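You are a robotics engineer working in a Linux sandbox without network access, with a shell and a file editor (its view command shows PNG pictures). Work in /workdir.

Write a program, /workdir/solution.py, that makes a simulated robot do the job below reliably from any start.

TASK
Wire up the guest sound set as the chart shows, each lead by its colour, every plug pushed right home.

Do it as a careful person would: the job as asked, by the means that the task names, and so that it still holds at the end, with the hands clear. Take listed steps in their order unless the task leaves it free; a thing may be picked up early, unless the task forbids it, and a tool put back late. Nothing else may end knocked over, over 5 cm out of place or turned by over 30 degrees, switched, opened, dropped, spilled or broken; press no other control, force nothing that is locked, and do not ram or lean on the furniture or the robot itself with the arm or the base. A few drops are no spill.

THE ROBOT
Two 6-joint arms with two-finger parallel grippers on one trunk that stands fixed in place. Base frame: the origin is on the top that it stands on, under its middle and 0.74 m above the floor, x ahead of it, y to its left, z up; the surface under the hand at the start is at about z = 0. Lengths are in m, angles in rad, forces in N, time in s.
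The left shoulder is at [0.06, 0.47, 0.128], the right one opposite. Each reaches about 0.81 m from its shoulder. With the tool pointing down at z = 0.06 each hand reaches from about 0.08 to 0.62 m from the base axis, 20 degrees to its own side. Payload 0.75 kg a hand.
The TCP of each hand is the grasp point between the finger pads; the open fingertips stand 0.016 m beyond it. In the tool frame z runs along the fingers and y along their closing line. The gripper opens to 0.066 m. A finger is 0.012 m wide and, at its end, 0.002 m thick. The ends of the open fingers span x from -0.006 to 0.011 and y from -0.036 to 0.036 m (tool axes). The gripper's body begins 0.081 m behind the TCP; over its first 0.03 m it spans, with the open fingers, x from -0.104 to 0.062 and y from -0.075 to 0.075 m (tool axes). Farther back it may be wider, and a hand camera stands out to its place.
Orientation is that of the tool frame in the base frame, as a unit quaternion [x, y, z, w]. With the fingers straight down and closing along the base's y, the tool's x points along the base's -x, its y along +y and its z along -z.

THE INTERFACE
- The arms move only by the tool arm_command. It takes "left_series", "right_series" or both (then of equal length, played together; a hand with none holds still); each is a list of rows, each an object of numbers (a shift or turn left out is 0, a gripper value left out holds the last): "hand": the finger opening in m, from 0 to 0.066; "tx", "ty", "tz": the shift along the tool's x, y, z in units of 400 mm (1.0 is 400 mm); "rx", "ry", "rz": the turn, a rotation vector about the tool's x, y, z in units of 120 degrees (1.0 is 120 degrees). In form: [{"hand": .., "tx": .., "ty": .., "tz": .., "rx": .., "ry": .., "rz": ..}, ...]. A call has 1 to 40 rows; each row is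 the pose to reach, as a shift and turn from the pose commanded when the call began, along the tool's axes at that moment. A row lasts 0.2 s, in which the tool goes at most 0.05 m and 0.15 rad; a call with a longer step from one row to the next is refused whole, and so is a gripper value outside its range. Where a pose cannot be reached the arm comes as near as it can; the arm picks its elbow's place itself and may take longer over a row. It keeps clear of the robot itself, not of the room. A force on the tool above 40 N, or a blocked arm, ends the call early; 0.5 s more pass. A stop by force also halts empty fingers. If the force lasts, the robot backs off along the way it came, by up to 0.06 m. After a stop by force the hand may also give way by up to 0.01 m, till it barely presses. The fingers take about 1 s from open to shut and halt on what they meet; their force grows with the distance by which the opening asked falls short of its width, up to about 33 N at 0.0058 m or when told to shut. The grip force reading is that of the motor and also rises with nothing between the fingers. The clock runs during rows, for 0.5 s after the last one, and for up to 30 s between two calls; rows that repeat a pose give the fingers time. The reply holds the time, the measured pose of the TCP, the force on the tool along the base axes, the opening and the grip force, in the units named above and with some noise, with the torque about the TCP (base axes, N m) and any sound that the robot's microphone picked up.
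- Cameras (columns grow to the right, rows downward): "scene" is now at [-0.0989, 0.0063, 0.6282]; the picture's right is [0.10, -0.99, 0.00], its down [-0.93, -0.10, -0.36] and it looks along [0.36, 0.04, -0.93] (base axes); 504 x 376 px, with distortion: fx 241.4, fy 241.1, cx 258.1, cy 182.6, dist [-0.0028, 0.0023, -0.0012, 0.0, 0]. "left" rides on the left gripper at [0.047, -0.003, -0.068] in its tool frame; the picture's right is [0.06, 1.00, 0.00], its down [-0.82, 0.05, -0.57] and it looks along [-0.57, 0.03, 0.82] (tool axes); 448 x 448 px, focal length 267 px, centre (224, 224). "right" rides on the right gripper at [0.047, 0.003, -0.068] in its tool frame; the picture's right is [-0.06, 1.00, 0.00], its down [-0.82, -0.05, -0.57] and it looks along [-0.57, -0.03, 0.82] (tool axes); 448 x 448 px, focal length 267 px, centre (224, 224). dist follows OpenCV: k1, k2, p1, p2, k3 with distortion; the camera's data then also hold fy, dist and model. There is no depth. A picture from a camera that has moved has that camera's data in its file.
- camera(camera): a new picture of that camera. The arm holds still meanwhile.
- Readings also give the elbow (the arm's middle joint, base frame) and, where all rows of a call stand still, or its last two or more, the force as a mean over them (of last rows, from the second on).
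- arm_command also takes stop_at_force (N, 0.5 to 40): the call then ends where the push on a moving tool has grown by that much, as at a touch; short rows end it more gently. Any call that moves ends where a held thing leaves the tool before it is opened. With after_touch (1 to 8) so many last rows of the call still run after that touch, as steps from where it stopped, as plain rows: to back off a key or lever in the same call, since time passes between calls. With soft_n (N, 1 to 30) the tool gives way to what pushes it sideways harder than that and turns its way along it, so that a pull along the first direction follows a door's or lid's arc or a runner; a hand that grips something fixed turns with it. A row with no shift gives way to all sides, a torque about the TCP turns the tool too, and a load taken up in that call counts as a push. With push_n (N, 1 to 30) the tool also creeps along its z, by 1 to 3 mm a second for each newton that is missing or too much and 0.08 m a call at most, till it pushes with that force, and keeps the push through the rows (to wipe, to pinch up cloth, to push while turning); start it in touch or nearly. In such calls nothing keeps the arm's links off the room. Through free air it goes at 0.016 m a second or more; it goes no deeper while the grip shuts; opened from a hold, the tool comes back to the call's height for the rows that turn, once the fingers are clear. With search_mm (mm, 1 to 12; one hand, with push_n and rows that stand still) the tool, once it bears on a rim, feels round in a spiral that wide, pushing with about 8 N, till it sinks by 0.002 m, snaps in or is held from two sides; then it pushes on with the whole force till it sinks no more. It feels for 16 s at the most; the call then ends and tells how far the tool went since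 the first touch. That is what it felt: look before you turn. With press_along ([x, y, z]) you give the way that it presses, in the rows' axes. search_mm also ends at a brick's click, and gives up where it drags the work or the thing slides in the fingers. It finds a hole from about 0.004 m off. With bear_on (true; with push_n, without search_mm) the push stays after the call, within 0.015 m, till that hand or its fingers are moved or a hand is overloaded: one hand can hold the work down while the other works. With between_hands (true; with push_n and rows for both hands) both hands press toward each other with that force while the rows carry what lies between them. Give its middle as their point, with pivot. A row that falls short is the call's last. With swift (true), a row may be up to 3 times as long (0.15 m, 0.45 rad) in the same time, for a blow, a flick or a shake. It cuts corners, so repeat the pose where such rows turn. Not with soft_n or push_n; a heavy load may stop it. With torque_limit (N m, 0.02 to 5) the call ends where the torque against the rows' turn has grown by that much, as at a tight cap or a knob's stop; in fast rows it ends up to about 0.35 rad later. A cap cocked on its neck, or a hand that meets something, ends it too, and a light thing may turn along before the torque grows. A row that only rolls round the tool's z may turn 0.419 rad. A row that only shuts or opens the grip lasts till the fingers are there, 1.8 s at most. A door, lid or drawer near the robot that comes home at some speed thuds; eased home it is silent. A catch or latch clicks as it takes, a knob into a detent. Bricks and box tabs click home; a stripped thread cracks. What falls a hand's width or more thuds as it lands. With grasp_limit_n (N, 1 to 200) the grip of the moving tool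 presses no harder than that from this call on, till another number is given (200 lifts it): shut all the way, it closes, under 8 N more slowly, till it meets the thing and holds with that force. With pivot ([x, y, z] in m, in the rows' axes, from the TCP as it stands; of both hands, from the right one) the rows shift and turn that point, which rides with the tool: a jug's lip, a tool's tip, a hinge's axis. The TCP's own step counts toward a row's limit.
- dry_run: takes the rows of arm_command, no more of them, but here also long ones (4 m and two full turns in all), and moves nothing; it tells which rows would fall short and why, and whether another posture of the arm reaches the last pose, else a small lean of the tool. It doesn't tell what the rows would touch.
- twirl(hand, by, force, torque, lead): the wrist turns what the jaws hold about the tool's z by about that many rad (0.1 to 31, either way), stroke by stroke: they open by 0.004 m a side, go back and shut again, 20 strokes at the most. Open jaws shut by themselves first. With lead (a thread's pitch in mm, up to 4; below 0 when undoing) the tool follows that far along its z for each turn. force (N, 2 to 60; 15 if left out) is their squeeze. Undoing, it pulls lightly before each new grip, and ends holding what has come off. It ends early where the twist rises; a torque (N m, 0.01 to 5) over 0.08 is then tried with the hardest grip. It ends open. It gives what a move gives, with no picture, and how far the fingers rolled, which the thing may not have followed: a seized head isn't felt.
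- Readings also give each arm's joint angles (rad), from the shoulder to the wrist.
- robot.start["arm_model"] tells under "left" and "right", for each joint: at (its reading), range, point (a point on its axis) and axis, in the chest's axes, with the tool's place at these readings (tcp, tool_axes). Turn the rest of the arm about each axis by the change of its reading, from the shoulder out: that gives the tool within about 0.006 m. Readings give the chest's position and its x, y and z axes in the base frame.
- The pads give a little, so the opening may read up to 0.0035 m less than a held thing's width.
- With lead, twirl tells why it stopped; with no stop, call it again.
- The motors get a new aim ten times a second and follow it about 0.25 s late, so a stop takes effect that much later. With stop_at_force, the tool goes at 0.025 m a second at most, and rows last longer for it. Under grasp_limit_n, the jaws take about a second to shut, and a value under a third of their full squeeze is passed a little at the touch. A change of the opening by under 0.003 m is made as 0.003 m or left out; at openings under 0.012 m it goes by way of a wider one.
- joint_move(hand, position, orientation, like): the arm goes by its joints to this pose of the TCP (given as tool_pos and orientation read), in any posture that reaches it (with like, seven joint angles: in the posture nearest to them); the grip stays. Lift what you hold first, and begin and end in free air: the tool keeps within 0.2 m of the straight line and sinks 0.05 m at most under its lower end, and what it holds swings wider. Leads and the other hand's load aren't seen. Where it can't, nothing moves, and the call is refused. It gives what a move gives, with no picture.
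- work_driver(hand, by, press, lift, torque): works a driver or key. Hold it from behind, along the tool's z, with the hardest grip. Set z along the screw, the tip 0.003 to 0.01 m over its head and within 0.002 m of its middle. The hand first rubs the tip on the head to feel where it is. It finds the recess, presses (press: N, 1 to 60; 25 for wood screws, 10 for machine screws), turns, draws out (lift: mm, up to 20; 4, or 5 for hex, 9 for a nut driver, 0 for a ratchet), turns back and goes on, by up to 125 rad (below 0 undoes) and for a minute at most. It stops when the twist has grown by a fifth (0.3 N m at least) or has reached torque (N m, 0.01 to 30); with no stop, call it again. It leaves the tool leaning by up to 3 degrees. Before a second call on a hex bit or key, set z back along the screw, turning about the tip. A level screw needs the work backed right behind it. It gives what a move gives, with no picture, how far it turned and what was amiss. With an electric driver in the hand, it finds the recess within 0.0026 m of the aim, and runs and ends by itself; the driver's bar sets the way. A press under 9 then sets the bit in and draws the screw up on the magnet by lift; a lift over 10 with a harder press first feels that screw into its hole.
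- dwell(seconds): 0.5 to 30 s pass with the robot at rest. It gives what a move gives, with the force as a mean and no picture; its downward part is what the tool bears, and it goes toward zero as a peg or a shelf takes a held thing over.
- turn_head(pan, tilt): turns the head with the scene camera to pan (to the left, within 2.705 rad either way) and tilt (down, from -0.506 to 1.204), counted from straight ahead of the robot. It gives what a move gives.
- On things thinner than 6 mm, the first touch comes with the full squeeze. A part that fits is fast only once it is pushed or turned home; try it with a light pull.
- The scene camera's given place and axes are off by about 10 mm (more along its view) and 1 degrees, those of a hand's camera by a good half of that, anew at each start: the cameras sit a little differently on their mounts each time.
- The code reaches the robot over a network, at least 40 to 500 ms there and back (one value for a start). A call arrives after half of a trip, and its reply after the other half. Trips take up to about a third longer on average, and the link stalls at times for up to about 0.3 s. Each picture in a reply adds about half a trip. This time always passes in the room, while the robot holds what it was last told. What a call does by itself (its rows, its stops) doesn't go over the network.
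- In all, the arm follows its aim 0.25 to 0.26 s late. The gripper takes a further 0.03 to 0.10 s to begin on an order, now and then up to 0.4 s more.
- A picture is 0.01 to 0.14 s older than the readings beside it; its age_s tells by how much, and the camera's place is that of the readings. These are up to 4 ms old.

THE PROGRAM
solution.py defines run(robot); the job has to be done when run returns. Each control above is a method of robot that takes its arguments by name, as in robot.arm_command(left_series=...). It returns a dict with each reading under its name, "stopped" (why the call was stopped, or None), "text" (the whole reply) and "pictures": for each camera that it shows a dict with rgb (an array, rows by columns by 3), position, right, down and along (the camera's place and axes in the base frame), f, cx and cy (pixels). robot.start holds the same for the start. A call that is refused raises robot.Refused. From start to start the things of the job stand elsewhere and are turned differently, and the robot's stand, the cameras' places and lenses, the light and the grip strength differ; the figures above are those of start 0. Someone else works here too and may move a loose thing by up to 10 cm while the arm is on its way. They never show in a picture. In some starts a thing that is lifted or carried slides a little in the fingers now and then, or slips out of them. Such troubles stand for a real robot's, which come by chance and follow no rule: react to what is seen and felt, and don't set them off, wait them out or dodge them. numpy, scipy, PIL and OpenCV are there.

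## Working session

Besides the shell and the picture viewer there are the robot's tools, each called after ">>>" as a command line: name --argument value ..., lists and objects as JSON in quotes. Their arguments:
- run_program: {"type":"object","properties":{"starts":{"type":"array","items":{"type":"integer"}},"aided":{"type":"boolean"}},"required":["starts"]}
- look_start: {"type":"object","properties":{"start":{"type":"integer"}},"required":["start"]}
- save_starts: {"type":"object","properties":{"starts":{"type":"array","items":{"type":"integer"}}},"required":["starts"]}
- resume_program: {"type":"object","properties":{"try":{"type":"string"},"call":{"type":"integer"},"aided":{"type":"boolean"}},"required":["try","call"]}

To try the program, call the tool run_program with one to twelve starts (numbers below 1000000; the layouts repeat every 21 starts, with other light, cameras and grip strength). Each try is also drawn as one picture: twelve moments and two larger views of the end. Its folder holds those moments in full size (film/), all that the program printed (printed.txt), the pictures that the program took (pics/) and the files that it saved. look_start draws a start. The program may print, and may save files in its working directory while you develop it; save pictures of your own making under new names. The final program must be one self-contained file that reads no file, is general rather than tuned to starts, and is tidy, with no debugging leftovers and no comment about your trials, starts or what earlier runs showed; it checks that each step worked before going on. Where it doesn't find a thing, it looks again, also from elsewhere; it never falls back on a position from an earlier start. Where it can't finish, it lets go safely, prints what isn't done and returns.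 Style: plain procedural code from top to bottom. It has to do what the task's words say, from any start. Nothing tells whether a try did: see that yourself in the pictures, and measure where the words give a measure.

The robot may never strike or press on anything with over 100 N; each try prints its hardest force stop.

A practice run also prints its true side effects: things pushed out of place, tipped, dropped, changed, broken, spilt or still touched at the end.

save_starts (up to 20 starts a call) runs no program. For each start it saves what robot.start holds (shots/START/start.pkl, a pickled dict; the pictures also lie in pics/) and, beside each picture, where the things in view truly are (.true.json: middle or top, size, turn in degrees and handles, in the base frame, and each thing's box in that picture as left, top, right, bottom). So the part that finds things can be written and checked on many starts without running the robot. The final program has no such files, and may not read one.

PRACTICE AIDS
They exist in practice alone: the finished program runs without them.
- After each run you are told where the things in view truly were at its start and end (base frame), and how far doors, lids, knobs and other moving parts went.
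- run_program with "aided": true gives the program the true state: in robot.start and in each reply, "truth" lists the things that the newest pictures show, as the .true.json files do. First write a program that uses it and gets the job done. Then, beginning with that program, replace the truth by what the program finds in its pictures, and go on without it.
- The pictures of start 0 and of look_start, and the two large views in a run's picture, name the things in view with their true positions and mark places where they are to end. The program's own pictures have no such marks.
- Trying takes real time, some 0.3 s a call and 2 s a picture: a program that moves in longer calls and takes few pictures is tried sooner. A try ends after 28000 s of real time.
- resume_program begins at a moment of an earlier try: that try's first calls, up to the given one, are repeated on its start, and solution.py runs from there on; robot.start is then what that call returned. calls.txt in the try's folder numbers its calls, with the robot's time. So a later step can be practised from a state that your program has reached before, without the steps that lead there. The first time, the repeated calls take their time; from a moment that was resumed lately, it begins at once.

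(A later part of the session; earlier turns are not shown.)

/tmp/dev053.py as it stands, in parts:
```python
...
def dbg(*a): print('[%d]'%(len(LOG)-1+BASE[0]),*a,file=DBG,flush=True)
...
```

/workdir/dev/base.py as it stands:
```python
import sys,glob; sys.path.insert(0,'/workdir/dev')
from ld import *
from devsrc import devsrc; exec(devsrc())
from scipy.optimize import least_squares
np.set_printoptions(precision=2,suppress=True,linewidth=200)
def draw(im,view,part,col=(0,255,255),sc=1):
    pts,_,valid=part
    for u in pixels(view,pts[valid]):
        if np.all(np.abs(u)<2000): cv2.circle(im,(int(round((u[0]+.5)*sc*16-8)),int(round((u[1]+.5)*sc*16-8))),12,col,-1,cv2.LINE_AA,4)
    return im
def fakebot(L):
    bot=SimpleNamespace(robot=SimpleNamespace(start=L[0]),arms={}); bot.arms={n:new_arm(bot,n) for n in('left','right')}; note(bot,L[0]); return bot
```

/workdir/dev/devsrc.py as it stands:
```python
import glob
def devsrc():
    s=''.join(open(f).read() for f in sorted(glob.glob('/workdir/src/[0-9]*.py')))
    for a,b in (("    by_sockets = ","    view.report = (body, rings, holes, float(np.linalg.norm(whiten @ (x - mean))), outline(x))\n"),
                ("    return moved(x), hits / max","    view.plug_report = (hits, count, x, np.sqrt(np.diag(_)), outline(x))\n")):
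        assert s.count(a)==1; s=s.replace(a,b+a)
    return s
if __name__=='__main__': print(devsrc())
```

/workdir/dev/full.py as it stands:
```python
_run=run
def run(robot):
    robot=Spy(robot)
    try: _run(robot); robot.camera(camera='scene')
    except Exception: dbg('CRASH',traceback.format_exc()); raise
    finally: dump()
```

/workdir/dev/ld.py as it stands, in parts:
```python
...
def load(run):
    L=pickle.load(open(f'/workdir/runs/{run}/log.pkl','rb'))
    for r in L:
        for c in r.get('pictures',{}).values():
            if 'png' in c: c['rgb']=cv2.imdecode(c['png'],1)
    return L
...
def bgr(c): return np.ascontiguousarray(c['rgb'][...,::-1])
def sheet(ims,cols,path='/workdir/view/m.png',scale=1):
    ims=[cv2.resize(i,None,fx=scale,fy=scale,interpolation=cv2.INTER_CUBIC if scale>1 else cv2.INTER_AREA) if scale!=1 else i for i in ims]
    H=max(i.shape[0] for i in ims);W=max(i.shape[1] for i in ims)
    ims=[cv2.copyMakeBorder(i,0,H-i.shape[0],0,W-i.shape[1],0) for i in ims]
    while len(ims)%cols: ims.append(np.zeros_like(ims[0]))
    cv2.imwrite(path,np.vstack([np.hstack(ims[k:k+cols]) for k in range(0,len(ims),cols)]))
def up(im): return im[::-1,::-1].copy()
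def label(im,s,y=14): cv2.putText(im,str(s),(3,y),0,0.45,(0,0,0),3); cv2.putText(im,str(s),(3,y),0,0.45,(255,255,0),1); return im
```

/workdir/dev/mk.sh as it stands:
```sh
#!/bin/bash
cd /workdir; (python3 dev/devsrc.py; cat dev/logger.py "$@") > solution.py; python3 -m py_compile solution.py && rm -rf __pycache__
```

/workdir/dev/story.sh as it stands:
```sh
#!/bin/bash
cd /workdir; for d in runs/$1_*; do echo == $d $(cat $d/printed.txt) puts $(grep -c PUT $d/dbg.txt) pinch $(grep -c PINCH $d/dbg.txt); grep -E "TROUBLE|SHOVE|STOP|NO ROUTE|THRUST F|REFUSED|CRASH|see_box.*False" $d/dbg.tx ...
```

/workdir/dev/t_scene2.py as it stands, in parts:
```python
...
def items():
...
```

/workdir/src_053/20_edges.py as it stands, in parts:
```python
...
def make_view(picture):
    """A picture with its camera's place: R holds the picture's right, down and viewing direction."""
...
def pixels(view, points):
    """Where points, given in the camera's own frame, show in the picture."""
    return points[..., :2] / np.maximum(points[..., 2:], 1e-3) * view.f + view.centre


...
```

>>> run_program --starts '[940008,940004,940002,940003,940009,940007]'

```text
start 940008: the program ran to its end; ended at 17 s after 10 calls; force stops 0; side effects: none; picture: runs/054_start940008/film.png
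truly, at the start (base frame, m): yellow lead middle [0.228, 0.192, 0.003]; yellow plug middle [0.199, 0.064, 0.006], turned 154.0 degrees; yellow plug middle [0.236, 0.046, 0.006], turned 154.0 degrees; red lead middle [0.256, 0.329, 0.003]; red plug middle [0.253, 0.182, 0.007], turned 178.0 degrees; red plug middle [0.295, 0.181, 0.007], turned 178.0 degrees; blue lead middle [0.232, -0.186, 0.003]; blue plug middle [0.217, -0.035, 0.007], turned -2.0 degrees; blue plug middle [0.259, -0.037, 0.007], turned -2.0 degrees; purple lead middle [0.144, -0.119, 0.003]; purple plug middle [0.108, 0.018, 0.006], turned 6.0 degrees; purple plug middle [0.15, 0.022, 0.006], turned 6.0 degrees; jingle player middle [0.38, 0.435, 0.032], turned -90.0 degrees; mic preamp middle [0.355, 0.309, 0.037], turned -81.0 degrees; field recorder middle [0.361, -0.2, 0.031], turned -91.0 degrees; audio interface middle [0.38, 0.11, 0.039], turned -90.0 degrees
truly, at the end (base frame, m): yellow lead middle [0.228, 0.192, 0.003]; yellow plug middle [0.199, 0.064, 0.006], turned 154.0 degrees; yellow plug middle [0.236, 0.046, 0.006], turned 154.0 degrees; red lead middle [0.256, 0.329, 0.003]; red plug middle [0.253, 0.182, 0.007], turned 178.0 degrees; red plug middle [0.295, 0.181, 0.007], turned 178.0 degrees; blue lead middle [0.232, -0.186, 0.003]; blue plug middle [0.217, -0.035, 0.007], turned -2.0 degrees; blue plug middle [0.259, -0.037, 0.007], turned -2.0 degrees; purple lead middle [0.144, -0.119, 0.003]; purple plug middle [0.108, 0.018, 0.006], turned 6.0 degrees; purple plug middle [0.15, 0.022, 0.006], turned 6.0 degrees; jingle player middle [0.38, 0.435, 0.032], turned -90.0 degrees; mic preamp middle [0.355, 0.309, 0.037], turned -81.0 degrees; field recorder middle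 [0.361, -0.2, 0.031], turned -91.0 degrees; audio interface middle [0.38, 0.11, 0.039], turned -90.0 degrees
[[1, -1, 0], [0, -1, 0], [1, 2, 0], [1, -1, 1], [0, -1, 0]]
[[1, 1, 0], [0, 1, 0], [0, 1, 0], [0, 1, -2], [-1, 1, 0]]
[[2, -1, 0], [2, -1, 0], [2, -1, 0], [2, -2, 0], [1, -2, 1]]
11

start 940004: the program ran to its end; ended at 19 s after 10 calls; force stops 0; side effects: none; picture: runs/054_start940004/film.png
truly, at the start (base frame, m): yellow lead middle [0.225, 0.239, 0.003]; yellow plug middle [0.256, 0.098, 0.006], turned -159.0 degrees; yellow plug middle [0.295, 0.113, 0.006], turned -159.0 degrees; red lead middle [0.349, 0.284, 0.003]; red plug middle [0.361, 0.135, 0.007], turned -173.0 degrees; red plug middle [0.403, 0.14, 0.007], turned -173.0 degrees; blue lead middle [0.319, -0.12, 0.003]; blue plug middle [0.331, 0.032, 0.007], turned -13.0 degrees; blue plug middle [0.372, 0.022, 0.007], turned -12.0 degrees; purple lead middle [0.237, -0.194, 0.003]; purple plug middle [0.232, -0.052, 0.006], turned -6.0 degrees; purple plug middle [0.273, -0.057, 0.006], turned -6.0 degrees; headphone amp middle [0.469, -0.127, 0.037], turned -81.0 degrees; audio interface middle [0.48, 0.06, 0.039], turned -90.0 degrees; field recorder middle [0.471, -0.261, 0.031], turned -90.0 degrees; mic preamp middle [0.448, 0.25, 0.037], turned -99.0 degrees
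truly, at the end (base frame, m): yellow lead middle [0.225, 0.239, 0.003]; yellow plug middle [0.256, 0.098, 0.006], turned -159.0 degrees; yellow plug middle [0.295, 0.113, 0.006], turned -159.0 degrees; red lead middle [0.349, 0.284, 0.003]; red plug middle [0.361, 0.135, 0.007], turned -173.0 degrees; red plug middle [0.403, 0.14, 0.007], turned -173.0 degrees; blue lead middle [0.319, -0.12, 0.003]; blue plug middle [0.331, 0.032, 0.007], turned -13.0 degrees; blue plug middle [0.372, 0.022, 0.007], turned -12.0 degrees; purple lead middle [0.237, -0.194, 0.003]; purple plug middle [0.232, -0.052, 0.006], turned -6.0 degrees; purple plug middle [0.273, -0.057, 0.006], turned -6.0 degrees; jingle player middle [0.446, 0.384, 0.032], turned -98.0 degrees; mic preamp middle [0.448, 0.25, 0.037], turned -99.0 degrees; field recorder middle [0.471, -0.261, 0.031], turned -90.0 degrees; headphone amp middle [0.469, -0.127, 0.037], turned -81.0 degrees
[[0, 0, 0], [0, 0, -1], [0, 0, 0], [-1, 0, -1], [1, 2, -3]]
[[-1, 1, 0], [0, 1, 0], [0, 0, 0], [0, 1, -1], [2, 1, -2]]
[[-2, 0, -1], [-2, 1, -1], [-2, 1, 0], [-3, 3, -1], [0, 4, -3]]
11

start 940002: the program ran to its end; ended at 17 s after 10 calls; force stops 0; side effects: none; picture: runs/054_start940002/film.png
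truly, at the start (base frame, m): yellow lead middle [0.189, 0.186, 0.003]; yellow plug middle [0.116, 0.069, 0.006], turned 144.0 degrees; yellow plug middle [0.149, 0.044, 0.006], turned 144.0 degrees; red lead middle [0.261, 0.361, 0.003]; red plug middle [0.237, 0.211, 0.007], turned 179.0 degrees; red plug middle [0.279, 0.21, 0.007], turned 179.0 degrees; blue lead middle [0.237, -0.149, 0.003]; blue plug middle [0.227, 0.002, 0.007], turned -4.0 degrees; blue plug middle [0.269, -0.001, 0.007], turned -4.0 degrees; purple lead middle [0.085, -0.179, 0.003]; purple plug middle [0.132, -0.046, 0.006], turned -28.0 degrees; purple plug middle [0.169, -0.066, 0.006], turned -28.0 degrees; mic preamp middle [0.358, 0.292, 0.037], turned -83.0 degrees; field recorder middle [0.366, -0.235, 0.031], turned -98.0 degrees; jingle player middle [0.366, 0.423, 0.032], turned -87.0 degrees; audio interface middle [0.359, 0.101, 0.039], turned -92.0 degrees
truly, at the end (base frame, m): yellow lead middle [0.189, 0.186, 0.003]; yellow plug middle [0.116, 0.069, 0.006], turned 144.0 degrees; yellow plug middle [0.149, 0.044, 0.006], turned 144.0 degrees; red lead middle [0.261, 0.361, 0.003]; red plug middle [0.237, 0.211, 0.007], turned 179.0 degrees; red plug middle [0.279, 0.21, 0.007], turned 179.0 degrees; blue lead middle [0.237, -0.149, 0.003]; blue plug middle [0.227, 0.002, 0.007], turned -4.0 degrees; blue plug middle [0.269, -0.001, 0.007], turned -4.0 degrees; purple lead middle [0.085, -0.179, 0.003]; purple plug middle [0.132, -0.046, 0.006], turned -28.0 degrees; purple plug middle [0.169, -0.066, 0.006], turned -28.0 degrees; jingle player middle [0.366, 0.423, 0.032], turned -87.0 degrees; mic preamp middle [0.358, 0.292, 0.037], turned -83.0 degrees; field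 recorder middle [0.366, -0.235, 0.031], turned -98.0 degrees; audio interface middle [0.359, 0.101, 0.039], turned -92.0 degrees
[[0, 1, 0], [0, -1, 1], [-1, -1, 0], [-1, 0, 0], [-1, 0, 0]]
[[1, -1, 1], [0, 0, 1], [0, 1, 0], [1, 0, 0], [0, 0, 0]]
[[-1, 0, 0], [-2, -1, 1], [-2, 0, 0], [-3, 1, -1], [-2, 1, 0]]
11

start 940003: the program ran to its end; ended at 20 s after 10 calls; force stops 0; side effects: none; picture: runs/054_start940003/film.png
truly, at the start (base frame, m): yellow lead middle [0.225, 0.295, 0.003]; yellow plug middle [0.145, 0.176, 0.006], turned 155.0 degrees; yellow plug middle [0.183, 0.158, 0.006], turned 155.0 degrees; red lead middle [0.288, 0.298, 0.035]; red plug middle [0.233, 0.164, 0.007], turned 171.0 degrees; red plug middle [0.275, 0.158, 0.007], turned 171.0 degrees; blue lead middle [0.17, -0.26, 0.003]; blue plug middle [0.238, -0.124, 0.007], turned -35.0 degrees; blue plug middle [0.273, -0.148, 0.007], turned -35.0 degrees; purple lead middle [0.084, -0.223, 0.003]; purple plug middle [0.103, -0.083, 0.006], turned -16.0 degrees; purple plug middle [0.143, -0.094, 0.006], turned -16.0 degrees; mic preamp middle [0.367, 0.203, 0.037], turned -95.0 degrees; headphone amp middle [0.368, -0.179, 0.037], turned -91.0 degrees; audio interface middle [0.38, 0.01, 0.039], turned -90.0 degrees; jingle player middle [0.343, 0.333, 0.032], turned -84.0 degrees
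truly, at the end (base frame, m): yellow lead middle [0.225, 0.295, 0.003]; yellow plug middle [0.145, 0.176, 0.006], turned 155.0 degrees; yellow plug middle [0.183, 0.158, 0.006], turned 155.0 degrees; red lead middle [0.288, 0.298, 0.035]; red plug middle [0.233, 0.164, 0.007], turned 171.0 degrees; red plug middle [0.275, 0.158, 0.007], turned 171.0 degrees; blue lead middle [0.17, -0.26, 0.003]; blue plug middle [0.238, -0.124, 0.007], turned -35.0 degrees; blue plug middle [0.273, -0.148, 0.007], turned -35.0 degrees; purple lead middle [0.084, -0.223, 0.003]; purple plug middle [0.103, -0.083, 0.006], turned -16.0 degrees; purple plug middle [0.143, -0.094, 0.006], turned -16.0 degrees; jingle player middle [0.343, 0.333, 0.032], turned -84.0 degrees; field recorder middle [0.38, -0.315, 0.031], turned -90.0 degrees; mic preamp middle [0.367, 0.203, 0.037], turned -95.0 degrees; headphone amp middle [0.368, -0.179, 0.037], turned -91.0 degrees
[[1, -2, 2], [1, -1, 0], [1, -5, 0], [2, -1, 0], [2, -2, 1]]
[[1, 1, 0], [1, 1, 0], [0, -4, -1], [-1, 1, 0], [-1, 1, 0]]
[[2, -3, 0], [3, -3, 1], [3, -7, 0], [3, -3, -1], [4, -6, 2]]
11

start 940009: the program ran to its end; ended at 24 s after 10 calls; force stops 0; side effects: none; picture: runs/054_start940009/film.png
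truly, at the start (base frame, m): yellow lead middle [0.142, 0.188, 0.003]; yellow plug middle [0.189, 0.052, 0.006], turned -152.0 degrees; yellow plug middle [0.226, 0.071, 0.006], turned -152.0 degrees; red lead middle [0.345, 0.276, 0.003]; red plug middle [0.325, 0.126, 0.007], turned -180.0 degrees; red plug middle [0.367, 0.126, 0.007], turned -180.0 degrees; blue lead middle [0.314, -0.194, 0.003]; blue plug middle [0.352, -0.047, 0.007], turned -22.0 degrees; blue plug middle [0.391, -0.063, 0.007], turned -22.0 degrees; purple lead middle [0.192, -0.251, 0.003]; purple plug middle [0.232, -0.115, 0.006], turned -25.0 degrees; purple plug middle [0.27, -0.133, 0.006], turned -25.0 degrees; headphone amp middle [0.467, -0.172, 0.037], turned -90.0 degrees; mic preamp middle [0.464, 0.209, 0.037], turned -84.0 degrees; audio interface middle [0.48, 0.01, 0.039], turned -90.0 degrees; field recorder middle [0.458, -0.311, 0.031], turned -106.0 degrees
truly, at the end (base frame, m): yellow lead middle [0.142, 0.188, 0.003]; yellow plug middle [0.189, 0.052, 0.006], turned -152.0 degrees; yellow plug middle [0.226, 0.071, 0.006], turned -152.0 degrees; red lead middle [0.345, 0.276, 0.003]; red plug middle [0.325, 0.126, 0.007], turned -180.0 degrees; red plug middle [0.367, 0.126, 0.007], turned -180.0 degrees; blue lead middle [0.314, -0.194, 0.003]; blue plug middle [0.352, -0.047, 0.007], turned -22.0 degrees; blue plug middle [0.391, -0.063, 0.007], turned -22.0 degrees; purple lead middle [0.192, -0.251, 0.003]; purple plug middle [0.232, -0.115, 0.006], turned -25.0 degrees; purple plug middle [0.27, -0.133, 0.006], turned -25.0 degrees; jingle player middle [0.468, 0.35, 0.032], turned -81.0 degrees; field recorder middle [0.458, -0.311, 0.031], turned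 -106.0 degrees; mic preamp middle [0.464, 0.209, 0.037], turned -84.0 degrees; headphone amp middle [0.467, -0.172, 0.037], turned -90.0 degrees
[[4, 2, -1], [3, 0, 2], [2, 1, 0], [2, 0, -2], [1, -2, 0]]
[[-3, -1, 0], [-2, 0, 0], [-2, 0, 0], [-3, 3, -2], [-2, 2, 0]]
[[4, 2, -1], [3, 1, 0], [1, 0, -1], [-1, 1, -1], [-1, 1, 0]]
11

start 940007: the program ran to its end; ended at 20 s after 10 calls; force stops 0; side effects: none; picture: runs/054_start940007/film.png
truly, at the start (base frame, m): yellow lead middle [0.256, 0.185, 0.003]; yellow plug middle [0.226, 0.042, 0.006], turned 177.0 degrees; yellow plug middle [0.268, 0.042, 0.006], turned 177.0 degrees; red lead middle [0.29, 0.29, 0.004]; red plug middle [0.265, 0.141, 0.007], turned 176.0 degrees; red plug middle [0.307, 0.139, 0.007], turned 177.0 degrees; blue lead middle [0.312, -0.188, 0.003]; blue plug middle [0.254, -0.049, 0.007], turned 16.0 degrees; blue plug middle [0.294, -0.036, 0.007], turned 17.0 degrees; purple lead middle [0.188, -0.185, 0.003]; purple plug middle [0.149, -0.049, 0.006], turned 7.0 degrees; purple plug middle [0.191, -0.044, 0.006], turned 8.0 degrees; headphone amp middle [0.425, -0.185, 0.037], turned -93.0 degrees; mic preamp middle [0.43, 0.205, 0.037], turned -90.0 degrees; audio interface middle [0.401, 0.015, 0.039], turned -80.0 degrees; field recorder middle [0.409, -0.318, 0.031], turned -93.0 degrees
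truly, at the end (base frame, m): yellow lead middle [0.256, 0.185, 0.003]; yellow plug middle [0.226, 0.042, 0.006], turned 177.0 degrees; yellow plug middle [0.268, 0.042, 0.006], turned 177.0 degrees; red lead middle [0.29, 0.29, 0.004]; red plug middle [0.265, 0.141, 0.007], turned 176.0 degrees; red plug middle [0.307, 0.139, 0.007], turned 177.0 degrees; blue lead middle [0.312, -0.188, 0.003]; blue plug middle [0.254, -0.049, 0.007], turned 16.0 degrees; blue plug middle [0.294, -0.036, 0.007], turned 17.0 degrees; purple lead middle [0.188, -0.185, 0.003]; purple plug middle [0.149, -0.049, 0.006], turned 7.0 degrees; purple plug middle [0.191, -0.044, 0.006], turned 8.0 degrees; jingle player middle [0.404, 0.335, 0.032], turned -90.0 degrees; field recorder middle [0.409, -0.318, 0.031], turned -93.0 degrees; mic preamp middle [0.43, 0.205, 0.037], turned -90.0 degrees; headphone amp middle [0.425, -0.185, 0.037], turned -93.0 degrees
[[-2, -1, 1], [-2, -1, 1], [-2, 5, 0], [1, -1, 1], [1, -1, 2]]
[[4, 1, 0], [3, 0, 0], [1, 5, 0], [2, -1, 0], [1, 0, -1]]
[[4, 1, 0], [4, 0, 0], [4, 1, 0], [6, -1, 2], [6, 0, 1]]
11
```

```bash
cd /workdir; for d in runs/054_*; do echo $d; cat $d/printed.txt; done
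```

```text
runs/054_start940002
[[0, 1, 0], [0, -1, 1], [-1, -1, 0], [-1, 0, 0], [-1, 0, 0]]
[[1, -1, 1], [0, 0, 1], [0, 1, 0], [1, 0, 0], [0, 0, 0]]
[[-1, 0, 0], [-2, -1, 1], [-2, 0, 0], [-3, 1, -1], [-2, 1, 0]]
11
runs/054_start940003
[[1, -2, 2], [1, -1, 0], [1, -5, 0], [2, -1, 0], [2, -2, 1]]
[[1, 1, 0], [1, 1, 0], [0, -4, -1], [-1, 1, 0], [-1, 1, 0]]
[[2, -3, 0], [3, -3, 1], [3, -7, 0], [3, -3, -1], [4, -6, 2]]
11
runs/054_start940004
[[0, 0, 0], [0, 0, -1], [0, 0, 0], [-1, 0, -1], [1, 2, -3]]
[[-1, 1, 0], [0, 1, 0], [0, 0, 0], [0, 1, -1], [2, 1, -2]]
[[-2, 0, -1], [-2, 1, -1], [-2, 1, 0], [-3, 3, -1], [0, 4, -3]]
11
runs/054_start940007
[[-2, -1, 1], [-2, -1, 1], [-2, 5, 0], [1, -1, 1], [1, -1, 2]]
[[4, 1, 0], [3, 0, 0], [1, 5, 0], [2, -1, 0], [1, 0, -1]]
[[4, 1, 0], [4, 0, 0], [4, 1, 0], [6, -1, 2], [6, 0, 1]]
11
runs/054_start940008
[[1, -1, 0], [0, -1, 0], [1, 2, 0], [1, -1, 1], [0, -1, 0]]
[[1, 1, 0], [0, 1, 0], [0, 1, 0], [0, 1, -2], [-1, 1, 0]]
[[2, -1, 0], [2, -1, 0], [2, -1, 0], [2, -2, 0], [1, -2, 1]]
11
runs/054_start940009
[[4, 2, -1], [3, 0, 2], [2, 1, 0], [2, 0, -2], [1, -2, 0]]
[[-3, -1, 0], [-2, 0, 0], [-2, 0, 0], [-3, 3, -2], [-2, 2, 0]]
[[4, 2, -1], [3, 1, 0], [1, 0, -1], [-1, 1, -1], [-1, 1, 0]]
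11
```

```bash
cd /workdir; cat src/[0-9]*.py > solution.py; python3 dev/lint.py; cp solution.py final_055.py; rm -f final_053.py; dev/mk.sh dev/full.py
```

```text
unused top ['run']
attrs never read {None}
lines 1607 longest 129 over130 0
```

>>> run_program --starts '[950001,950002,950003,950004,950005,950006,950007,950008,950009,950010,950011,950012]'

```text
start 950001: the program ran to its end; ended at 741 s after 449 calls; force stops 0; side effects: none; picture: runs/055_start950001/film.png
truly, at the start (base frame, m): yellow lead middle [0.091, 0.228, 0.003]; yellow plug middle [0.088, 0.083, 0.006], turned -173.0 degrees; yellow plug middle [0.13, 0.089, 0.006], turned -173.0 degrees; red lead middle [0.233, 0.299, 0.003]; red plug middle [0.223, 0.147, 0.007], turned -176.0 degrees; red plug middle [0.265, 0.15, 0.007], turned -176.0 degrees; blue lead middle [0.189, -0.112, 0.003]; blue plug middle [0.175, 0.03, 0.007], turned -13.0 degrees; blue plug middle [0.22, 0.043, 0.007], turned -4.0 degrees; purple lead middle [0.077, -0.186, 0.003]; purple plug middle [0.133, -0.051, 0.006], turned -28.0 degrees; purple plug middle [0.178, -0.092, 0.006], turned -31.0 degrees; audio interface middle [0.38, 0.06, 0.039], turned -90.0 degrees; headphone amp middle [0.372, -0.141, 0.037], turned -99.0 degrees; wiring chart middle [0.543, 0.049, 0.139], turned -89.0 degrees; mic preamp middle [0.356, 0.259, 0.037], turned -85.0 degrees
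truly, at the end (base frame, m): yellow lead middle [0.191, 0.263, 0.012]; yellow plug middle [0.318, 0.145, 0.03], turned -90.0 degrees; yellow plug middle [0.317, 0.395, 0.03], turned -90.0 degrees; red lead middle [0.19, 0.195, 0.014]; red plug middle [0.326, 0.09, 0.03], turned -90.0 degrees; red plug middle [0.324, 0.261, 0.03], turned -91.0 degrees; blue lead middle [0.182, -0.058, 0.013]; blue plug middle [0.326, 0.03, 0.03], turned -90.0 degrees; blue plug middle [0.326, -0.145, 0.03], turned -90.0 degrees; purple lead middle [0.19, -0.146, 0.012]; purple plug middle [0.315, -0.025, 0.029], turned -90.0 degrees; purple plug middle [0.316, -0.265, 0.03], turned -90.0 degrees; jingle player middle [0.38, 0.395, 0.032], turned -90.0 degrees; field recorder middle [0.381, -0.265, 0.031], turned -90.0 degrees; mic preamp middle [0.38, 0.26, 0.037], turned -91.0 degrees; headphone amp middle [0.381, -0.145, 0.037], turned -90.0 degrees

start 950002: the program ran to its end; ended at 614 s after 463 calls; force stops 0; side effects: none; picture: runs/055_start950002/film.png
truly, at the start (base frame, m): yellow lead middle [0.099, 0.192, 0.003]; yellow plug middle [0.097, 0.048, 0.006], turned -172.0 degrees; yellow plug middle [0.139, 0.054, 0.006], turned -172.0 degrees; red lead middle [0.219, 0.257, 0.003]; red plug middle [0.219, 0.106, 0.007], turned -172.0 degrees; red plug middle [0.26, 0.112, 0.007], turned -172.0 degrees; blue lead middle [0.297, -0.187, 0.041]; blue plug middle [0.254, -0.061, 0.007], turned -5.0 degrees; blue plug middle [0.297, -0.064, 0.007], turned -5.0 degrees; purple lead middle [0.211, -0.165, 0.003]; purple plug middle [0.131, -0.049, 0.006], turned 26.0 degrees; purple plug middle [0.169, -0.03, 0.006], turned 26.0 degrees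; mic preamp middle [0.37, 0.199, 0.037], turned -90.0 degrees; headphone amp middle [0.34, -0.186, 0.037], turned -99.0 degrees; jingle player middle [0.36, 0.337, 0.032], turned -95.0 degrees; audio interface middle [0.38, 0.01, 0.039], turned -90.0 degrees
truly, at the end (base frame, m): yellow lead middle [0.19, 0.209, 0.012]; yellow plug middle [0.318, 0.095, 0.03], turned -90.0 degrees; yellow plug middle [0.318, 0.336, 0.03], turned -90.0 degrees; red lead middle [0.19, 0.141, 0.014]; red plug middle [0.326, 0.04, 0.03], turned -90.0 degrees; red plug middle [0.326, 0.199, 0.03], turned -90.0 degrees; blue lead middle [0.2, -0.144, 0.023]; blue plug middle [0.326, -0.02, 0.03], turned -90.0 degrees; blue plug middle [0.326, -0.188, 0.03], turned -90.0 degrees; purple lead middle [0.193, -0.206, 0.013]; purple plug middle [0.315, -0.075, 0.03], turned -90.0 degrees; purple plug middle [0.315, -0.334, 0.03], turned -90.0 degrees; field recorder middle [0.381, -0.334, 0.031], turned -90.0 degrees; jingle player middle [0.381, 0.336, 0.032], turned -90.0 degrees; mic preamp middle [0.381, 0.199, 0.037], turned -90.0 degrees; headphone amp middle [0.381, -0.188, 0.037], turned -90.0 degrees

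start 950003: the program ran to its end; ended at 644 s after 485 calls; force stops 0; side effects: none; picture: runs/055_start950003/film.png
truly, at the start (base frame, m): yellow lead middle [0.256, 0.185, 0.003]; yellow plug middle [0.226, 0.042, 0.006], turned 177.0 degrees; yellow plug middle [0.268, 0.043, 0.006], turned 177.0 degrees; red lead middle [0.29, 0.29, 0.004]; red plug middle [0.265, 0.141, 0.007], turned 176.0 degrees; red plug middle [0.306, 0.139, 0.007], turned 177.0 degrees; blue lead middle [0.312, -0.188, 0.003]; blue plug middle [0.254, -0.049, 0.007], turned 16.0 degrees; blue plug middle [0.294, -0.036, 0.007], turned 17.0 degrees; purple lead middle [0.188, -0.185, 0.003]; purple plug middle [0.149, -0.049, 0.006], turned 8.0 degrees; purple plug middle [0.191, -0.044, 0.006], turned 8.0 degrees; mic preamp middle [0.43, 0.205, 0.037], turned -90.0 degrees; audio interface middle [0.401, 0.015, 0.039], turned -80.0 degrees; headphone amp middle [0.425, -0.184, 0.037], turned -93.0 degrees; jingle player middle [0.404, 0.336, 0.032], turned -90.0 degrees
truly, at the end (base frame, m): yellow lead middle [0.241, 0.215, 0.014]; yellow plug middle [0.368, 0.105, 0.03], turned -90.0 degrees; yellow plug middle [0.368, 0.335, 0.03], turned -90.0 degrees; red lead middle [0.247, 0.174, 0.012]; red plug middle [0.376, 0.05, 0.03], turned -90.0 degrees; red plug middle [0.376, 0.205, 0.03], turned -90.0 degrees; blue lead middle [0.242, -0.118, 0.014]; blue plug middle [0.376, -0.01, 0.03], turned -90.0 degrees; blue plug middle [0.376, -0.186, 0.03], turned -90.0 degrees; purple lead middle [0.242, -0.186, 0.012]; purple plug middle [0.365, -0.065, 0.03], turned -90.0 degrees; purple plug middle [0.366, -0.319, 0.03], turned -90.0 degrees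; jingle player middle [0.431, 0.335, 0.032], turned -90.0 degrees; field recorder middle [0.431, -0.319, 0.031], turned -90.0 degrees; mic preamp middle [0.431, 0.205, 0.037], turned -90.0 degrees; headphone amp middle [0.431, -0.186, 0.037], turned -90.0 degrees

start 950004: the program ran to its end; ended at 662 s after 491 calls; force stops 0; side effects: none; picture: runs/055_start950004/film.png
truly, at the start (base frame, m): yellow lead middle [0.228, 0.192, 0.003]; yellow plug middle [0.199, 0.064, 0.006], turned 154.0 degrees; yellow plug middle [0.236, 0.046, 0.006], turned 154.0 degrees; red lead middle [0.256, 0.329, 0.003]; red plug middle [0.253, 0.182, 0.007], turned 178.0 degrees; red plug middle [0.295, 0.181, 0.007], turned 178.0 degrees; blue lead middle [0.232, -0.186, 0.003]; blue plug middle [0.217, -0.035, 0.007], turned -2.0 degrees; blue plug middle [0.259, -0.037, 0.007], turned -2.0 degrees; purple lead middle [0.144, -0.119, 0.003]; purple plug middle [0.108, 0.018, 0.006], turned 6.0 degrees; purple plug middle [0.15, 0.022, 0.006], turned 6.0 degrees; jingle player middle [0.38, 0.435, 0.032], turned -90.0 degrees; mic preamp middle [0.355, 0.309, 0.037], turned -81.0 degrees; field recorder middle [0.361, -0.2, 0.031], turned -91.0 degrees; audio interface middle [0.38, 0.11, 0.039], turned -90.0 degrees
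truly, at the end (base frame, m): yellow lead middle [0.192, 0.303, 0.012]; yellow plug middle [0.318, 0.195, 0.03], turned -91.0 degrees; yellow plug middle [0.318, 0.435, 0.03], turned -90.0 degrees; red lead middle [0.183, 0.215, 0.013]; red plug middle [0.326, 0.14, 0.03], turned -90.0 degrees; red plug middle [0.326, 0.31, 0.03], turned -90.0 degrees; blue lead middle [0.181, 0.003, 0.013]; blue plug middle [0.326, 0.08, 0.03], turned -90.0 degrees; blue plug middle [0.326, -0.076, 0.03], turned -90.0 degrees; purple lead middle [0.188, -0.089, 0.012]; purple plug middle [0.315, 0.025, 0.03], turned -90.0 degrees; purple plug middle [0.315, -0.199, 0.03], turned -90.0 degrees; jingle player middle [0.381, 0.435, 0.032], turned -90.0 degrees; mic preamp middle [0.381, 0.31, 0.037], turned -90.0 degrees; field recorder middle [0.381, -0.199, 0.031], turned -90.0 degrees; audio interface middle [0.381, 0.11, 0.039], turned -90.0 degrees

start 950005: the program ran to its end; ended at 585 s after 459 calls; force stops 0; side effects: none; picture: runs/055_start950005/film.png
truly, at the start (base frame, m): yellow lead middle [0.142, 0.188, 0.003]; yellow plug middle [0.189, 0.052, 0.006], turned -153.0 degrees; yellow plug middle [0.226, 0.071, 0.006], turned -152.0 degrees; red lead middle [0.346, 0.276, 0.003]; red plug middle [0.325, 0.126, 0.007], turned -180.0 degrees; red plug middle [0.367, 0.126, 0.007], turned -180.0 degrees; blue lead middle [0.314, -0.194, 0.003]; blue plug middle [0.352, -0.047, 0.007], turned -22.0 degrees; blue plug middle [0.391, -0.063, 0.007], turned -22.0 degrees; purple lead middle [0.192, -0.251, 0.003]; purple plug middle [0.232, -0.115, 0.006], turned -25.0 degrees; purple plug middle [0.27, -0.133, 0.006], turned -25.0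 degrees; mic preamp middle [0.464, 0.209, 0.037], turned -84.0 degrees; headphone amp middle [0.467, -0.173, 0.037], turned -90.0 degrees; audio interface middle [0.48, 0.01, 0.039], turned -90.0 degrees; jingle player middle [0.468, 0.35, 0.032], turned -81.0 degrees
truly, at the end (base frame, m): yellow lead middle [0.292, 0.219, 0.012]; yellow plug middle [0.418, 0.095, 0.03], turned -90.0 degrees; yellow plug middle [0.418, 0.354, 0.03], turned -90.0 degrees; red lead middle [0.292, 0.146, 0.014]; red plug middle [0.426, 0.04, 0.03], turned -90.0 degrees; red plug middle [0.426, 0.209, 0.03], turned -90.0 degrees; blue lead middle [0.281, -0.095, 0.013]; blue plug middle [0.426, -0.02, 0.03], turned -90.0 degrees; blue plug middle [0.426, -0.173, 0.03], turned -90.0 degrees; purple lead middle [0.29, -0.198, 0.013]; purple plug middle [0.416, -0.075, 0.03], turned -90.0 degrees; purple plug middle [0.415, -0.321, 0.03], turned -92.0 degrees; jingle player middle [0.481, 0.354, 0.032], turned -90.0 degrees; field recorder middle [0.481, -0.322, 0.031], turned -90.0 degrees; mic preamp middle [0.481, 0.209, 0.037], turned -90.0 degrees; headphone amp middle [0.481, -0.173, 0.037], turned -90.0 degrees

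start 950006: the program ran to its end; ended at 703 s after 485 calls; force stops 0; side effects: none; picture: runs/055_start950006/film.png
truly, at the start (base frame, m): yellow lead middle [0.18, 0.202, 0.003]; yellow plug middle [0.175, 0.058, 0.006], turned -174.0 degrees; yellow plug middle [0.216, 0.063, 0.006], turned -174.0 degrees; red lead middle [0.309, 0.282, 0.003]; red plug middle [0.263, 0.137, 0.007], turned 170.0 degrees; red plug middle [0.304, 0.13, 0.007], turned 171.0 degrees; blue lead middle [0.308, -0.255, 0.003]; blue plug middle [0.271, -0.117, 0.007], turned 22.0 degrees; blue plug middle [0.31, -0.101, 0.007], turned 22.0 degrees; purple lead middle [0.162, -0.183, 0.003]; purple plug middle [0.152, -0.042, 0.006], turned -4.0 degrees; purple plug middle [0.193, -0.045, 0.006], turned -4.0 degrees; mic preamp middle [0.403, 0.198, 0.037], turned -85.0 degrees; headphone amp middle [0.423, -0.184, 0.037], turned -87.0 degrees; audio interface middle [0.424, 0.003, 0.039], turned -92.0 degrees; field recorder middle [0.382, -0.315, 0.031], turned -95.0 degrees
truly, at the end (base frame, m): yellow lead middle [0.242, 0.215, 0.012]; yellow plug middle [0.368, 0.086, 0.03], turned -90.0 degrees; yellow plug middle [0.368, 0.341, 0.03], turned -90.0 degrees; red lead middle [0.231, 0.115, 0.013]; red plug middle [0.376, 0.031, 0.03], turned -90.0 degrees; red plug middle [0.376, 0.196, 0.03], turned -90.0 degrees; blue lead middle [0.24, -0.121, 0.014]; blue plug middle [0.376, -0.029, 0.03], turned -90.0 degrees; blue plug middle [0.376, -0.182, 0.03], turned -90.0 degrees; purple lead middle [0.239, -0.19, 0.012]; purple plug middle [0.365, -0.084, 0.03], turned -90.0 degrees; purple plug middle [0.365, -0.314, 0.03], turned -90.0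 degrees; jingle player middle [0.431, 0.341, 0.032], turned -90.0 degrees; field recorder middle [0.431, -0.314, 0.031], turned -90.0 degrees; mic preamp middle [0.431, 0.196, 0.037], turned -90.0 degrees; headphone amp middle [0.431, -0.182, 0.037], turned -90.0 degrees

start 950007: the program ran to its end; ended at 591 s after 458 calls; force stops 0; side effects: none; picture: runs/055_start950007/film.png
truly, at the start (base frame, m): yellow lead middle [0.204, 0.333, 0.003]; yellow plug middle [0.177, 0.191, 0.006], turned 178.0 degrees; yellow plug middle [0.219, 0.19, 0.006], turned 175.0 degrees; red lead middle [0.249, 0.237, 0.004]; red plug middle [0.275, 0.088, 0.007], turned -163.0 degrees; red plug middle [0.314, 0.101, 0.007], turned -157.0 degrees; blue lead middle [0.29, -0.211, 0.003]; blue plug middle [0.291, -0.059, 0.007], turned -8.0 degrees; blue plug middle [0.333, -0.065, 0.007], turned -8.0 degrees; purple lead middle [0.124, -0.144, 0.003]; purple plug middle [0.139, -0.003, 0.006], turned -15.0 degrees; purple plug middle [0.179, -0.014, 0.006], turned -14.0 degrees; headphone amp middle [0.428, -0.134, 0.037], turned -92.0 degrees; audio interface middle [0.418, 0.06, 0.039], turned -90.0 degrees; field recorder middle [0.402, -0.277, 0.031], turned -98.0 degrees; mic preamp middle [0.386, 0.25, 0.037], turned -97.0 degrees
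truly, at the end (base frame, m): yellow lead middle [0.245, 0.27, 0.014]; yellow plug middle [0.368, 0.146, 0.03], turned -90.0 degrees; yellow plug middle [0.368, 0.411, 0.03], turned -90.0 degrees; red lead middle [0.251, 0.222, 0.013]; red plug middle [0.376, 0.091, 0.03], turned -90.0 degrees; red plug middle [0.376, 0.25, 0.03], turned -90.0 degrees; blue lead middle [0.232, -0.055, 0.012]; blue plug middle [0.376, 0.031, 0.03], turned -90.0 degrees; blue plug middle [0.376, -0.135, 0.03], turned -90.0 degrees; purple lead middle [0.242, -0.153, 0.014]; purple plug middle [0.365, -0.024, 0.03], turned -90.0 degrees; purple plug middle [0.365, -0.28, 0.03], turned -90.0 degrees; jingle player middle [0.431, 0.411, 0.032], turned -90.0 degrees; field recorder middle [0.431, -0.28, 0.031], turned -90.0 degrees; mic preamp middle [0.431, 0.25, 0.037], turned -90.0 degrees; headphone amp middle [0.431, -0.135, 0.037], turned -90.0 degrees

start 950008: the program ran to its end; ended at 682 s after 504 calls; force stops 0; side effects: none; picture: runs/055_start950008/film.png
truly, at the start (base frame, m): yellow lead middle [0.128, 0.184, 0.003]; yellow plug middle [0.078, 0.049, 0.006], turned 168.0 degrees; yellow plug middle [0.119, 0.04, 0.006], turned 168.0 degrees; red lead middle [0.231, 0.249, 0.003]; red plug middle [0.223, 0.098, 0.007], turned -175.0 degrees; red plug middle [0.265, 0.101, 0.007], turned -175.0 degrees; blue lead middle [0.241, -0.229, 0.003]; blue plug middle [0.209, -0.08, 0.007], turned 4.0 degrees; blue plug middle [0.251, -0.077, 0.007], turned 4.0 degrees; purple lead middle [0.108, -0.174, 0.003]; purple plug middle [0.128, -0.034, 0.006], turned -16.0 degrees; purple plug middle [0.168, -0.046, 0.006], turned -16.0 degrees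; mic preamp middle [0.38, 0.205, 0.037], turned -90.0 degrees; headphone amp middle [0.356, -0.185, 0.037], turned -92.0 degrees; audio interface middle [0.348, 0.017, 0.039], turned -87.0 degrees; wiring chart middle [0.538, -0.003, 0.139], turned -90.0 degrees
truly, at the end (base frame, m): yellow lead middle [0.188, 0.211, 0.012]; yellow plug middle [0.318, 0.101, 0.03], turned -90.0 degrees; yellow plug middle [0.317, 0.334, 0.03], turned -90.0 degrees; red lead middle [0.187, 0.146, 0.014]; red plug middle [0.326, 0.046, 0.03], turned -90.0 degrees; red plug middle [0.319, 0.207, 0.03], turned -90.0 degrees; blue lead middle [0.191, -0.12, 0.014]; blue plug middle [0.326, -0.014, 0.03], turned -90.0 degrees; blue plug middle [0.326, -0.185, 0.03], turned -90.0 degrees; purple lead middle [0.19, -0.186, 0.012]; purple plug middle [0.315, -0.069, 0.03], turned -90.0 degrees; purple plug middle [0.315, -0.315, 0.03], turned -91.0 degrees; jingle player middle [0.381, 0.334, 0.032], turned -90.0 degrees; field recorder middle [0.381, -0.315, 0.031], turned -90.0 degrees; mic preamp middle [0.374, 0.207, 0.037], turned -90.0 degrees; headphone amp middle [0.381, -0.185, 0.037], turned -90.0 degrees

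start 950009: the program ran to its end; ended at 639 s after 479 calls; force stops 0; side effects: none; picture: runs/055_start950009/film.png
truly, at the start (base frame, m): yellow lead middle [0.103, 0.204, 0.003]; yellow plug middle [0.1, 0.06, 0.006], turned -173.0 degrees; yellow plug middle [0.141, 0.065, 0.006], turned -173.0 degrees; red lead middle [0.26, 0.219, 0.003]; red plug middle [0.214, 0.074, 0.007], turned 171.0 degrees; red plug middle [0.255, 0.067, 0.007], turned 171.0 degrees; blue lead middle [0.235, -0.183, 0.004]; blue plug middle [0.2, -0.038, 0.007], turned 11.0 degrees; blue plug middle [0.242, -0.03, 0.007], turned 11.0 degrees; purple lead middle [0.191, -0.238, 0.003]; purple plug middle [0.11, -0.122, 0.006], turned 27.0 degrees; purple plug middle [0.147, -0.103, 0.006], turned 27.0 degrees; mic preamp middle [0.358, 0.196, 0.037], turned -88.0 degrees; audio interface middle [0.346, 0.008, 0.039], turned -96.0 degrees; headphone amp middle [0.373, -0.182, 0.037], turned -86.0 degrees; wiring chart middle [0.537, 0.036, 0.139], turned -88.0 degrees
truly, at the end (base frame, m): yellow lead middle [0.189, 0.211, 0.012]; yellow plug middle [0.318, 0.098, 0.03], turned -90.0 degrees; yellow plug middle [0.318, 0.337, 0.03], turned -90.0 degrees; red lead middle [0.19, 0.142, 0.014]; red plug middle [0.326, 0.043, 0.03], turned -90.0 degrees; red plug middle [0.326, 0.196, 0.03], turned -90.0 degrees; blue lead middle [0.182, -0.092, 0.013]; blue plug middle [0.326, -0.017, 0.03], turned -90.0 degrees; blue plug middle [0.326, -0.181, 0.03], turned -90.0 degrees; purple lead middle [0.19, -0.193, 0.012]; purple plug middle [0.315, -0.072, 0.03], turned -90.0 degrees; purple plug middle [0.316, -0.311, 0.03], turned -90.0 degrees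; jingle player middle [0.381, 0.337, 0.032], turned -90.0 degrees; field recorder middle [0.381, -0.311, 0.031], turned -90.0 degrees; mic preamp middle [0.381, 0.196, 0.037], turned -90.0 degrees; headphone amp middle [0.381, -0.181, 0.037], turned -90.0 degrees

start 950010: the program ran to its end; ended at 584 s after 452 calls; force stops 0; side effects: none; picture: runs/055_start950010/film.png
truly, at the start (base frame, m): yellow lead middle [0.129, 0.25, 0.003]; yellow plug middle [0.134, 0.106, 0.006], turned -170.0 degrees; yellow plug middle [0.175, 0.113, 0.006], turned -170.0 degrees; red lead middle [0.231, 0.188, 0.003]; red plug middle [0.248, 0.038, 0.007], turned -166.0 degrees; red plug middle [0.288, 0.048, 0.007], turned -165.0 degrees; blue lead middle [0.218, -0.299, 0.003]; blue plug middle [0.23, -0.148, 0.007], turned -13.0 degrees; blue plug middle [0.272, -0.157, 0.007], turned -13.0 degrees; purple lead middle [0.107, -0.198, 0.003]; purple plug middle [0.096, -0.057, 0.006], turned -4.0 degrees; purple plug middle [0.138, -0.061, 0.006], turned -4.0 degrees; mic preamp middle [0.322, 0.21, 0.037], turned -88.0 degrees; headphone amp middle [0.359, -0.178, 0.037], turned -99.0 degrees; audio interface middle [0.379, 0.015, 0.039], turned -90.0 degrees; wiring chart middle [0.546, -0.016, 0.139], turned -90.0 degrees
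truly, at the end (base frame, m): yellow lead middle [0.189, 0.218, 0.012]; yellow plug middle [0.318, 0.1, 0.03], turned -90.0 degrees; yellow plug middle [0.318, 0.335, 0.03], turned -90.0 degrees; red lead middle [0.181, 0.125, 0.013]; red plug middle [0.326, 0.044, 0.03], turned -90.0 degrees; red plug middle [0.326, 0.208, 0.03], turned -90.0 degrees; blue lead middle [0.191, -0.121, 0.014]; blue plug middle [0.326, -0.016, 0.03], turned -90.0 degrees; blue plug middle [0.326, -0.181, 0.03], turned -90.0 degrees; purple lead middle [0.191, -0.189, 0.012]; purple plug middle [0.316, -0.071, 0.03], turned -90.0 degrees; purple plug middle [0.315, -0.324, 0.03], turned -93.0 degrees; jingle player middle [0.381, 0.335, 0.032], turned -90.0 degrees; field recorder middle [0.381, -0.325, 0.031], turned -90.0 degrees; mic preamp middle [0.381, 0.208, 0.037], turned -90.0 degrees; headphone amp middle [0.381, -0.181, 0.037], turned -90.0 degrees

start 950011: the program ran to its end; ended at 789 s after 478 calls; force stops 0; side effects: none; picture: runs/055_start950011/film.png
truly, at the start (base frame, m): yellow lead middle [0.152, 0.25, 0.005]; yellow plug middle [0.093, 0.123, 0.006], turned 168.0 degrees; yellow plug middle [0.134, 0.104, 0.006], turned 174.0 degrees; red lead middle [0.187, 0.213, 0.004]; red plug middle [0.225, 0.067, 0.007], turned -160.0 degrees; red plug middle [0.264, 0.082, 0.007], turned -155.0 degrees; blue lead middle [0.278, -0.223, 0.005]; blue plug middle [0.252, -0.078, 0.007], turned 10.0 degrees; blue plug middle [0.294, -0.07, 0.007], turned 10.0 degrees; purple lead middle [0.167, -0.169, 0.003]; purple plug middle [0.098, -0.046, 0.006], turned 21.0 degrees; purple plug middle [0.137, -0.031, 0.006], turned 21.0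 degrees; mic preamp middle [0.368, 0.188, 0.037], turned -90.0 degrees; headphone amp middle [0.363, -0.184, 0.037], turned -98.0 degrees; audio interface middle [0.379, 0.006, 0.039], turned -89.0 degrees; jingle player middle [0.354, 0.314, 0.032], turned -90.0 degrees
truly, at the end (base frame, m): yellow lead middle [0.187, 0.204, 0.012]; yellow plug middle [0.318, 0.091, 0.03], turned -90.0 degrees; yellow plug middle [0.318, 0.314, 0.03], turned -90.0 degrees; red lead middle [0.18, 0.113, 0.013]; red plug middle [0.326, 0.036, 0.03], turned -90.0 degrees; red plug middle [0.326, 0.188, 0.03], turned -90.0 degrees; blue lead middle [0.18, -0.1, 0.016]; blue plug middle [0.326, -0.024, 0.03], turned -90.0 degrees; blue plug middle [0.326, -0.186, 0.03], turned -90.0 degrees; purple lead middle [0.189, -0.198, 0.014]; purple plug middle [0.315, -0.079, 0.03], turned -90.0 degrees; purple plug middle [0.316, -0.315, 0.03], turned -90.0 degrees; field recorder middle [0.381, -0.315, 0.031], turned -90.0 degrees; jingle player middle [0.381, 0.314, 0.032], turned -90.0 degrees; mic preamp middle [0.381, 0.188, 0.037], turned -90.0 degrees; headphone amp middle [0.381, -0.186, 0.037], turned -90.0 degrees

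start 950012: the program ran to its end; ended at 711 s after 510 calls; force stops 0; side effects: none; picture: runs/055_start950012/film.png
truly, at the start (base frame, m): yellow lead middle [0.159, 0.226, 0.003]; yellow plug middle [0.14, 0.083, 0.006], turned -179.0 degrees; yellow plug middle [0.182, 0.084, 0.006], turned -179.0 degrees; red lead middle [0.253, 0.255, 0.003]; red plug middle [0.22, 0.107, 0.007], turned 175.0 degrees; red plug middle [0.261, 0.103, 0.007], turned 175.0 degrees; blue lead middle [0.181, -0.188, 0.004]; blue plug middle [0.214, -0.041, 0.007], turned -15.0 degrees; blue plug middle [0.253, -0.054, 0.007], turned -21.0 degrees; purple lead middle [0.124, -0.131, 0.004]; purple plug middle [0.078, 0.003, 0.006], turned 11.0 degrees; purple plug middle [0.12, 0.01, 0.006], turned 7.0 degrees; headphone amp middle [0.344, -0.188, 0.037], turned -83.0 degrees; audio interface middle [0.354, 0.015, 0.039], turned -85.0 degrees; mic preamp middle [0.333, 0.211, 0.037], turned -79.0 degrees; wiring chart middle [0.542, 0.006, 0.139], turned -89.0 degrees
truly, at the end (base frame, m): yellow lead middle [0.19, 0.223, 0.012]; yellow plug middle [0.318, 0.101, 0.03], turned -90.0 degrees; yellow plug middle [0.318, 0.343, 0.03], turned -90.0 degrees; red lead middle [0.182, 0.13, 0.013]; red plug middle [0.326, 0.046, 0.03], turned -90.0 degrees; red plug middle [0.326, 0.215, 0.03], turned -90.0 degrees; blue lead middle [0.232, -0.171, 0.015]; blue plug middle [0.326, -0.014, 0.03], turned -90.0 degrees; blue plug middle [0.326, -0.186, 0.03], turned -90.0 degrees; purple lead middle [0.215, -0.192, 0.019]; purple plug middle [0.315, -0.069, 0.03], turned -90.0 degrees; purple plug middle [0.316, -0.322, 0.03], turned -90.0 degrees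; jingle player middle [0.381, 0.343, 0.032], turned -90.0 degrees; field recorder middle [0.381, -0.322, 0.031], turned -90.0 degrees; mic preamp middle [0.381, 0.215, 0.037], turned -90.0 degrees; headphone amp middle [0.381, -0.186, 0.037], turned -90.0 degrees
```

```bash
cd /workdir; dev/story.sh 055
```

```text
== runs/055_start950001 puts 0 pinch 0
== runs/055_start950002 puts 1 pinch 0
== runs/055_start950003 puts 1 pinch 0
== runs/055_start950004 puts 1 pinch 0
[361]   THRUST False
[362] see_box headphone amp False ((17, 26), (0, 2), (0, 0)) 2.4 [328.1 -73.9   2.5]
[366] SHOVE
== runs/055_start950005 puts 0 pinch 0
[288] see_box field recorder False ((53, 66), (0, 3), (0, 0)) 2.3 [ 428.  -309.4   -1.2]
[383] STOP stopped in row 2 (right hand): the arm was blocked; the commanded pose is now the measured one
[384]   THRUST False
== runs/055_start950006 puts 0 pinch 0
[433]   THRUST False
== runs/055_start950007 puts 0 pinch 0
== runs/055_start950008 puts 2 pinch 0
[309]   THRUST False
== runs/055_start950009 puts 1 pinch 0
== runs/055_start950010 puts 0 pinch 0
[305] see_box field recorder False ((51, 75), (1, 3), (0, 0)) 3.5 [ 326.7 -310.5   -1.6]
== runs/055_start950011 puts 1 pinch 0
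== runs/055_start950012 puts 3 pinch 0
```

```bash
cd /workdir; grep "INSPECT red mic" runs/055_start950001/dbg.txt; grep "INSPECT red mic" runs/055_start950002/dbg.txt | tail -1; a=$(grep "INSPECT red mic" runs/055_start950001/dbg.txt | tail -1 | sed 's/^\[\([0-9]*\)\].*/\1/'); b=$(grep "INSPECT red mic" runs/055_start950002/dbg.txt | tail -1 | sed 's/^\[\([0-9]*\)\].*/\1/'); python3 - $a $b <<'E'
import sys
exec(open('/workdir/dev/base.py').read())
ims=[]
for run,n in (('055_start950001',int(sys.argv[1])),('055_start950002',int(sys.argv[2]))):
    r=[r for r in load(run) if r.get('n')==n][0]; (cam,c),=r['pictures'].items(); v=make_view(c)
    p=r['view']['plug_report'][4][0]; u=pixels(v,p[0][p[2]]).mean(0).astype(int)
    im=bgr(c)[max(0,u[1]-60):u[1]+70,max(0,u[0]-60):u[0]+60]
    ims.append(label(cv2.resize(up(im),None,fx=4,fy=4,interpolation=cv2.INTER_CUBIC),run))
sheet(ims,2)
E
python3 - <<'E'
import glob,re,numpy as np
last={}
for f in glob.glob('/workdir/runs/05[35]_*/dbg.txt'):
    for m in re.finditer(r'INSPECT (\w+) ([a-z ]+) (True|False) out (-?[\d.]+)',open(f).read()): last[f,m[1],m[2]]=(m[3],float(m[4]))
for c in ('red','yellow','blue','purple'):
    v=np.array([o for k,(i,o) in last.items() if k[1]==c]); print(c,len(v),v.min(),v.mean().round(2),v.max())
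print(all(i=='True' for i,_ in last.values()))
E
```

```text
[125] INSPECT red mic preamp False out 15.0 (0, 66) [] []
[170] INSPECT red mic preamp True out -0.0 (66, 66) [] []
[434] INSPECT red mic preamp True out -0.1 (66, 66) [] []
[448] INSPECT red mic preamp True out -0.4 (66, 66) [] []
red 48 -0.6 -0.24 -0.0
yellow 48 -0.9 -0.44 0.0
blue 48 -0.6 -0.3 -0.0
purple 48 -0.3 0.16 0.9
True
```

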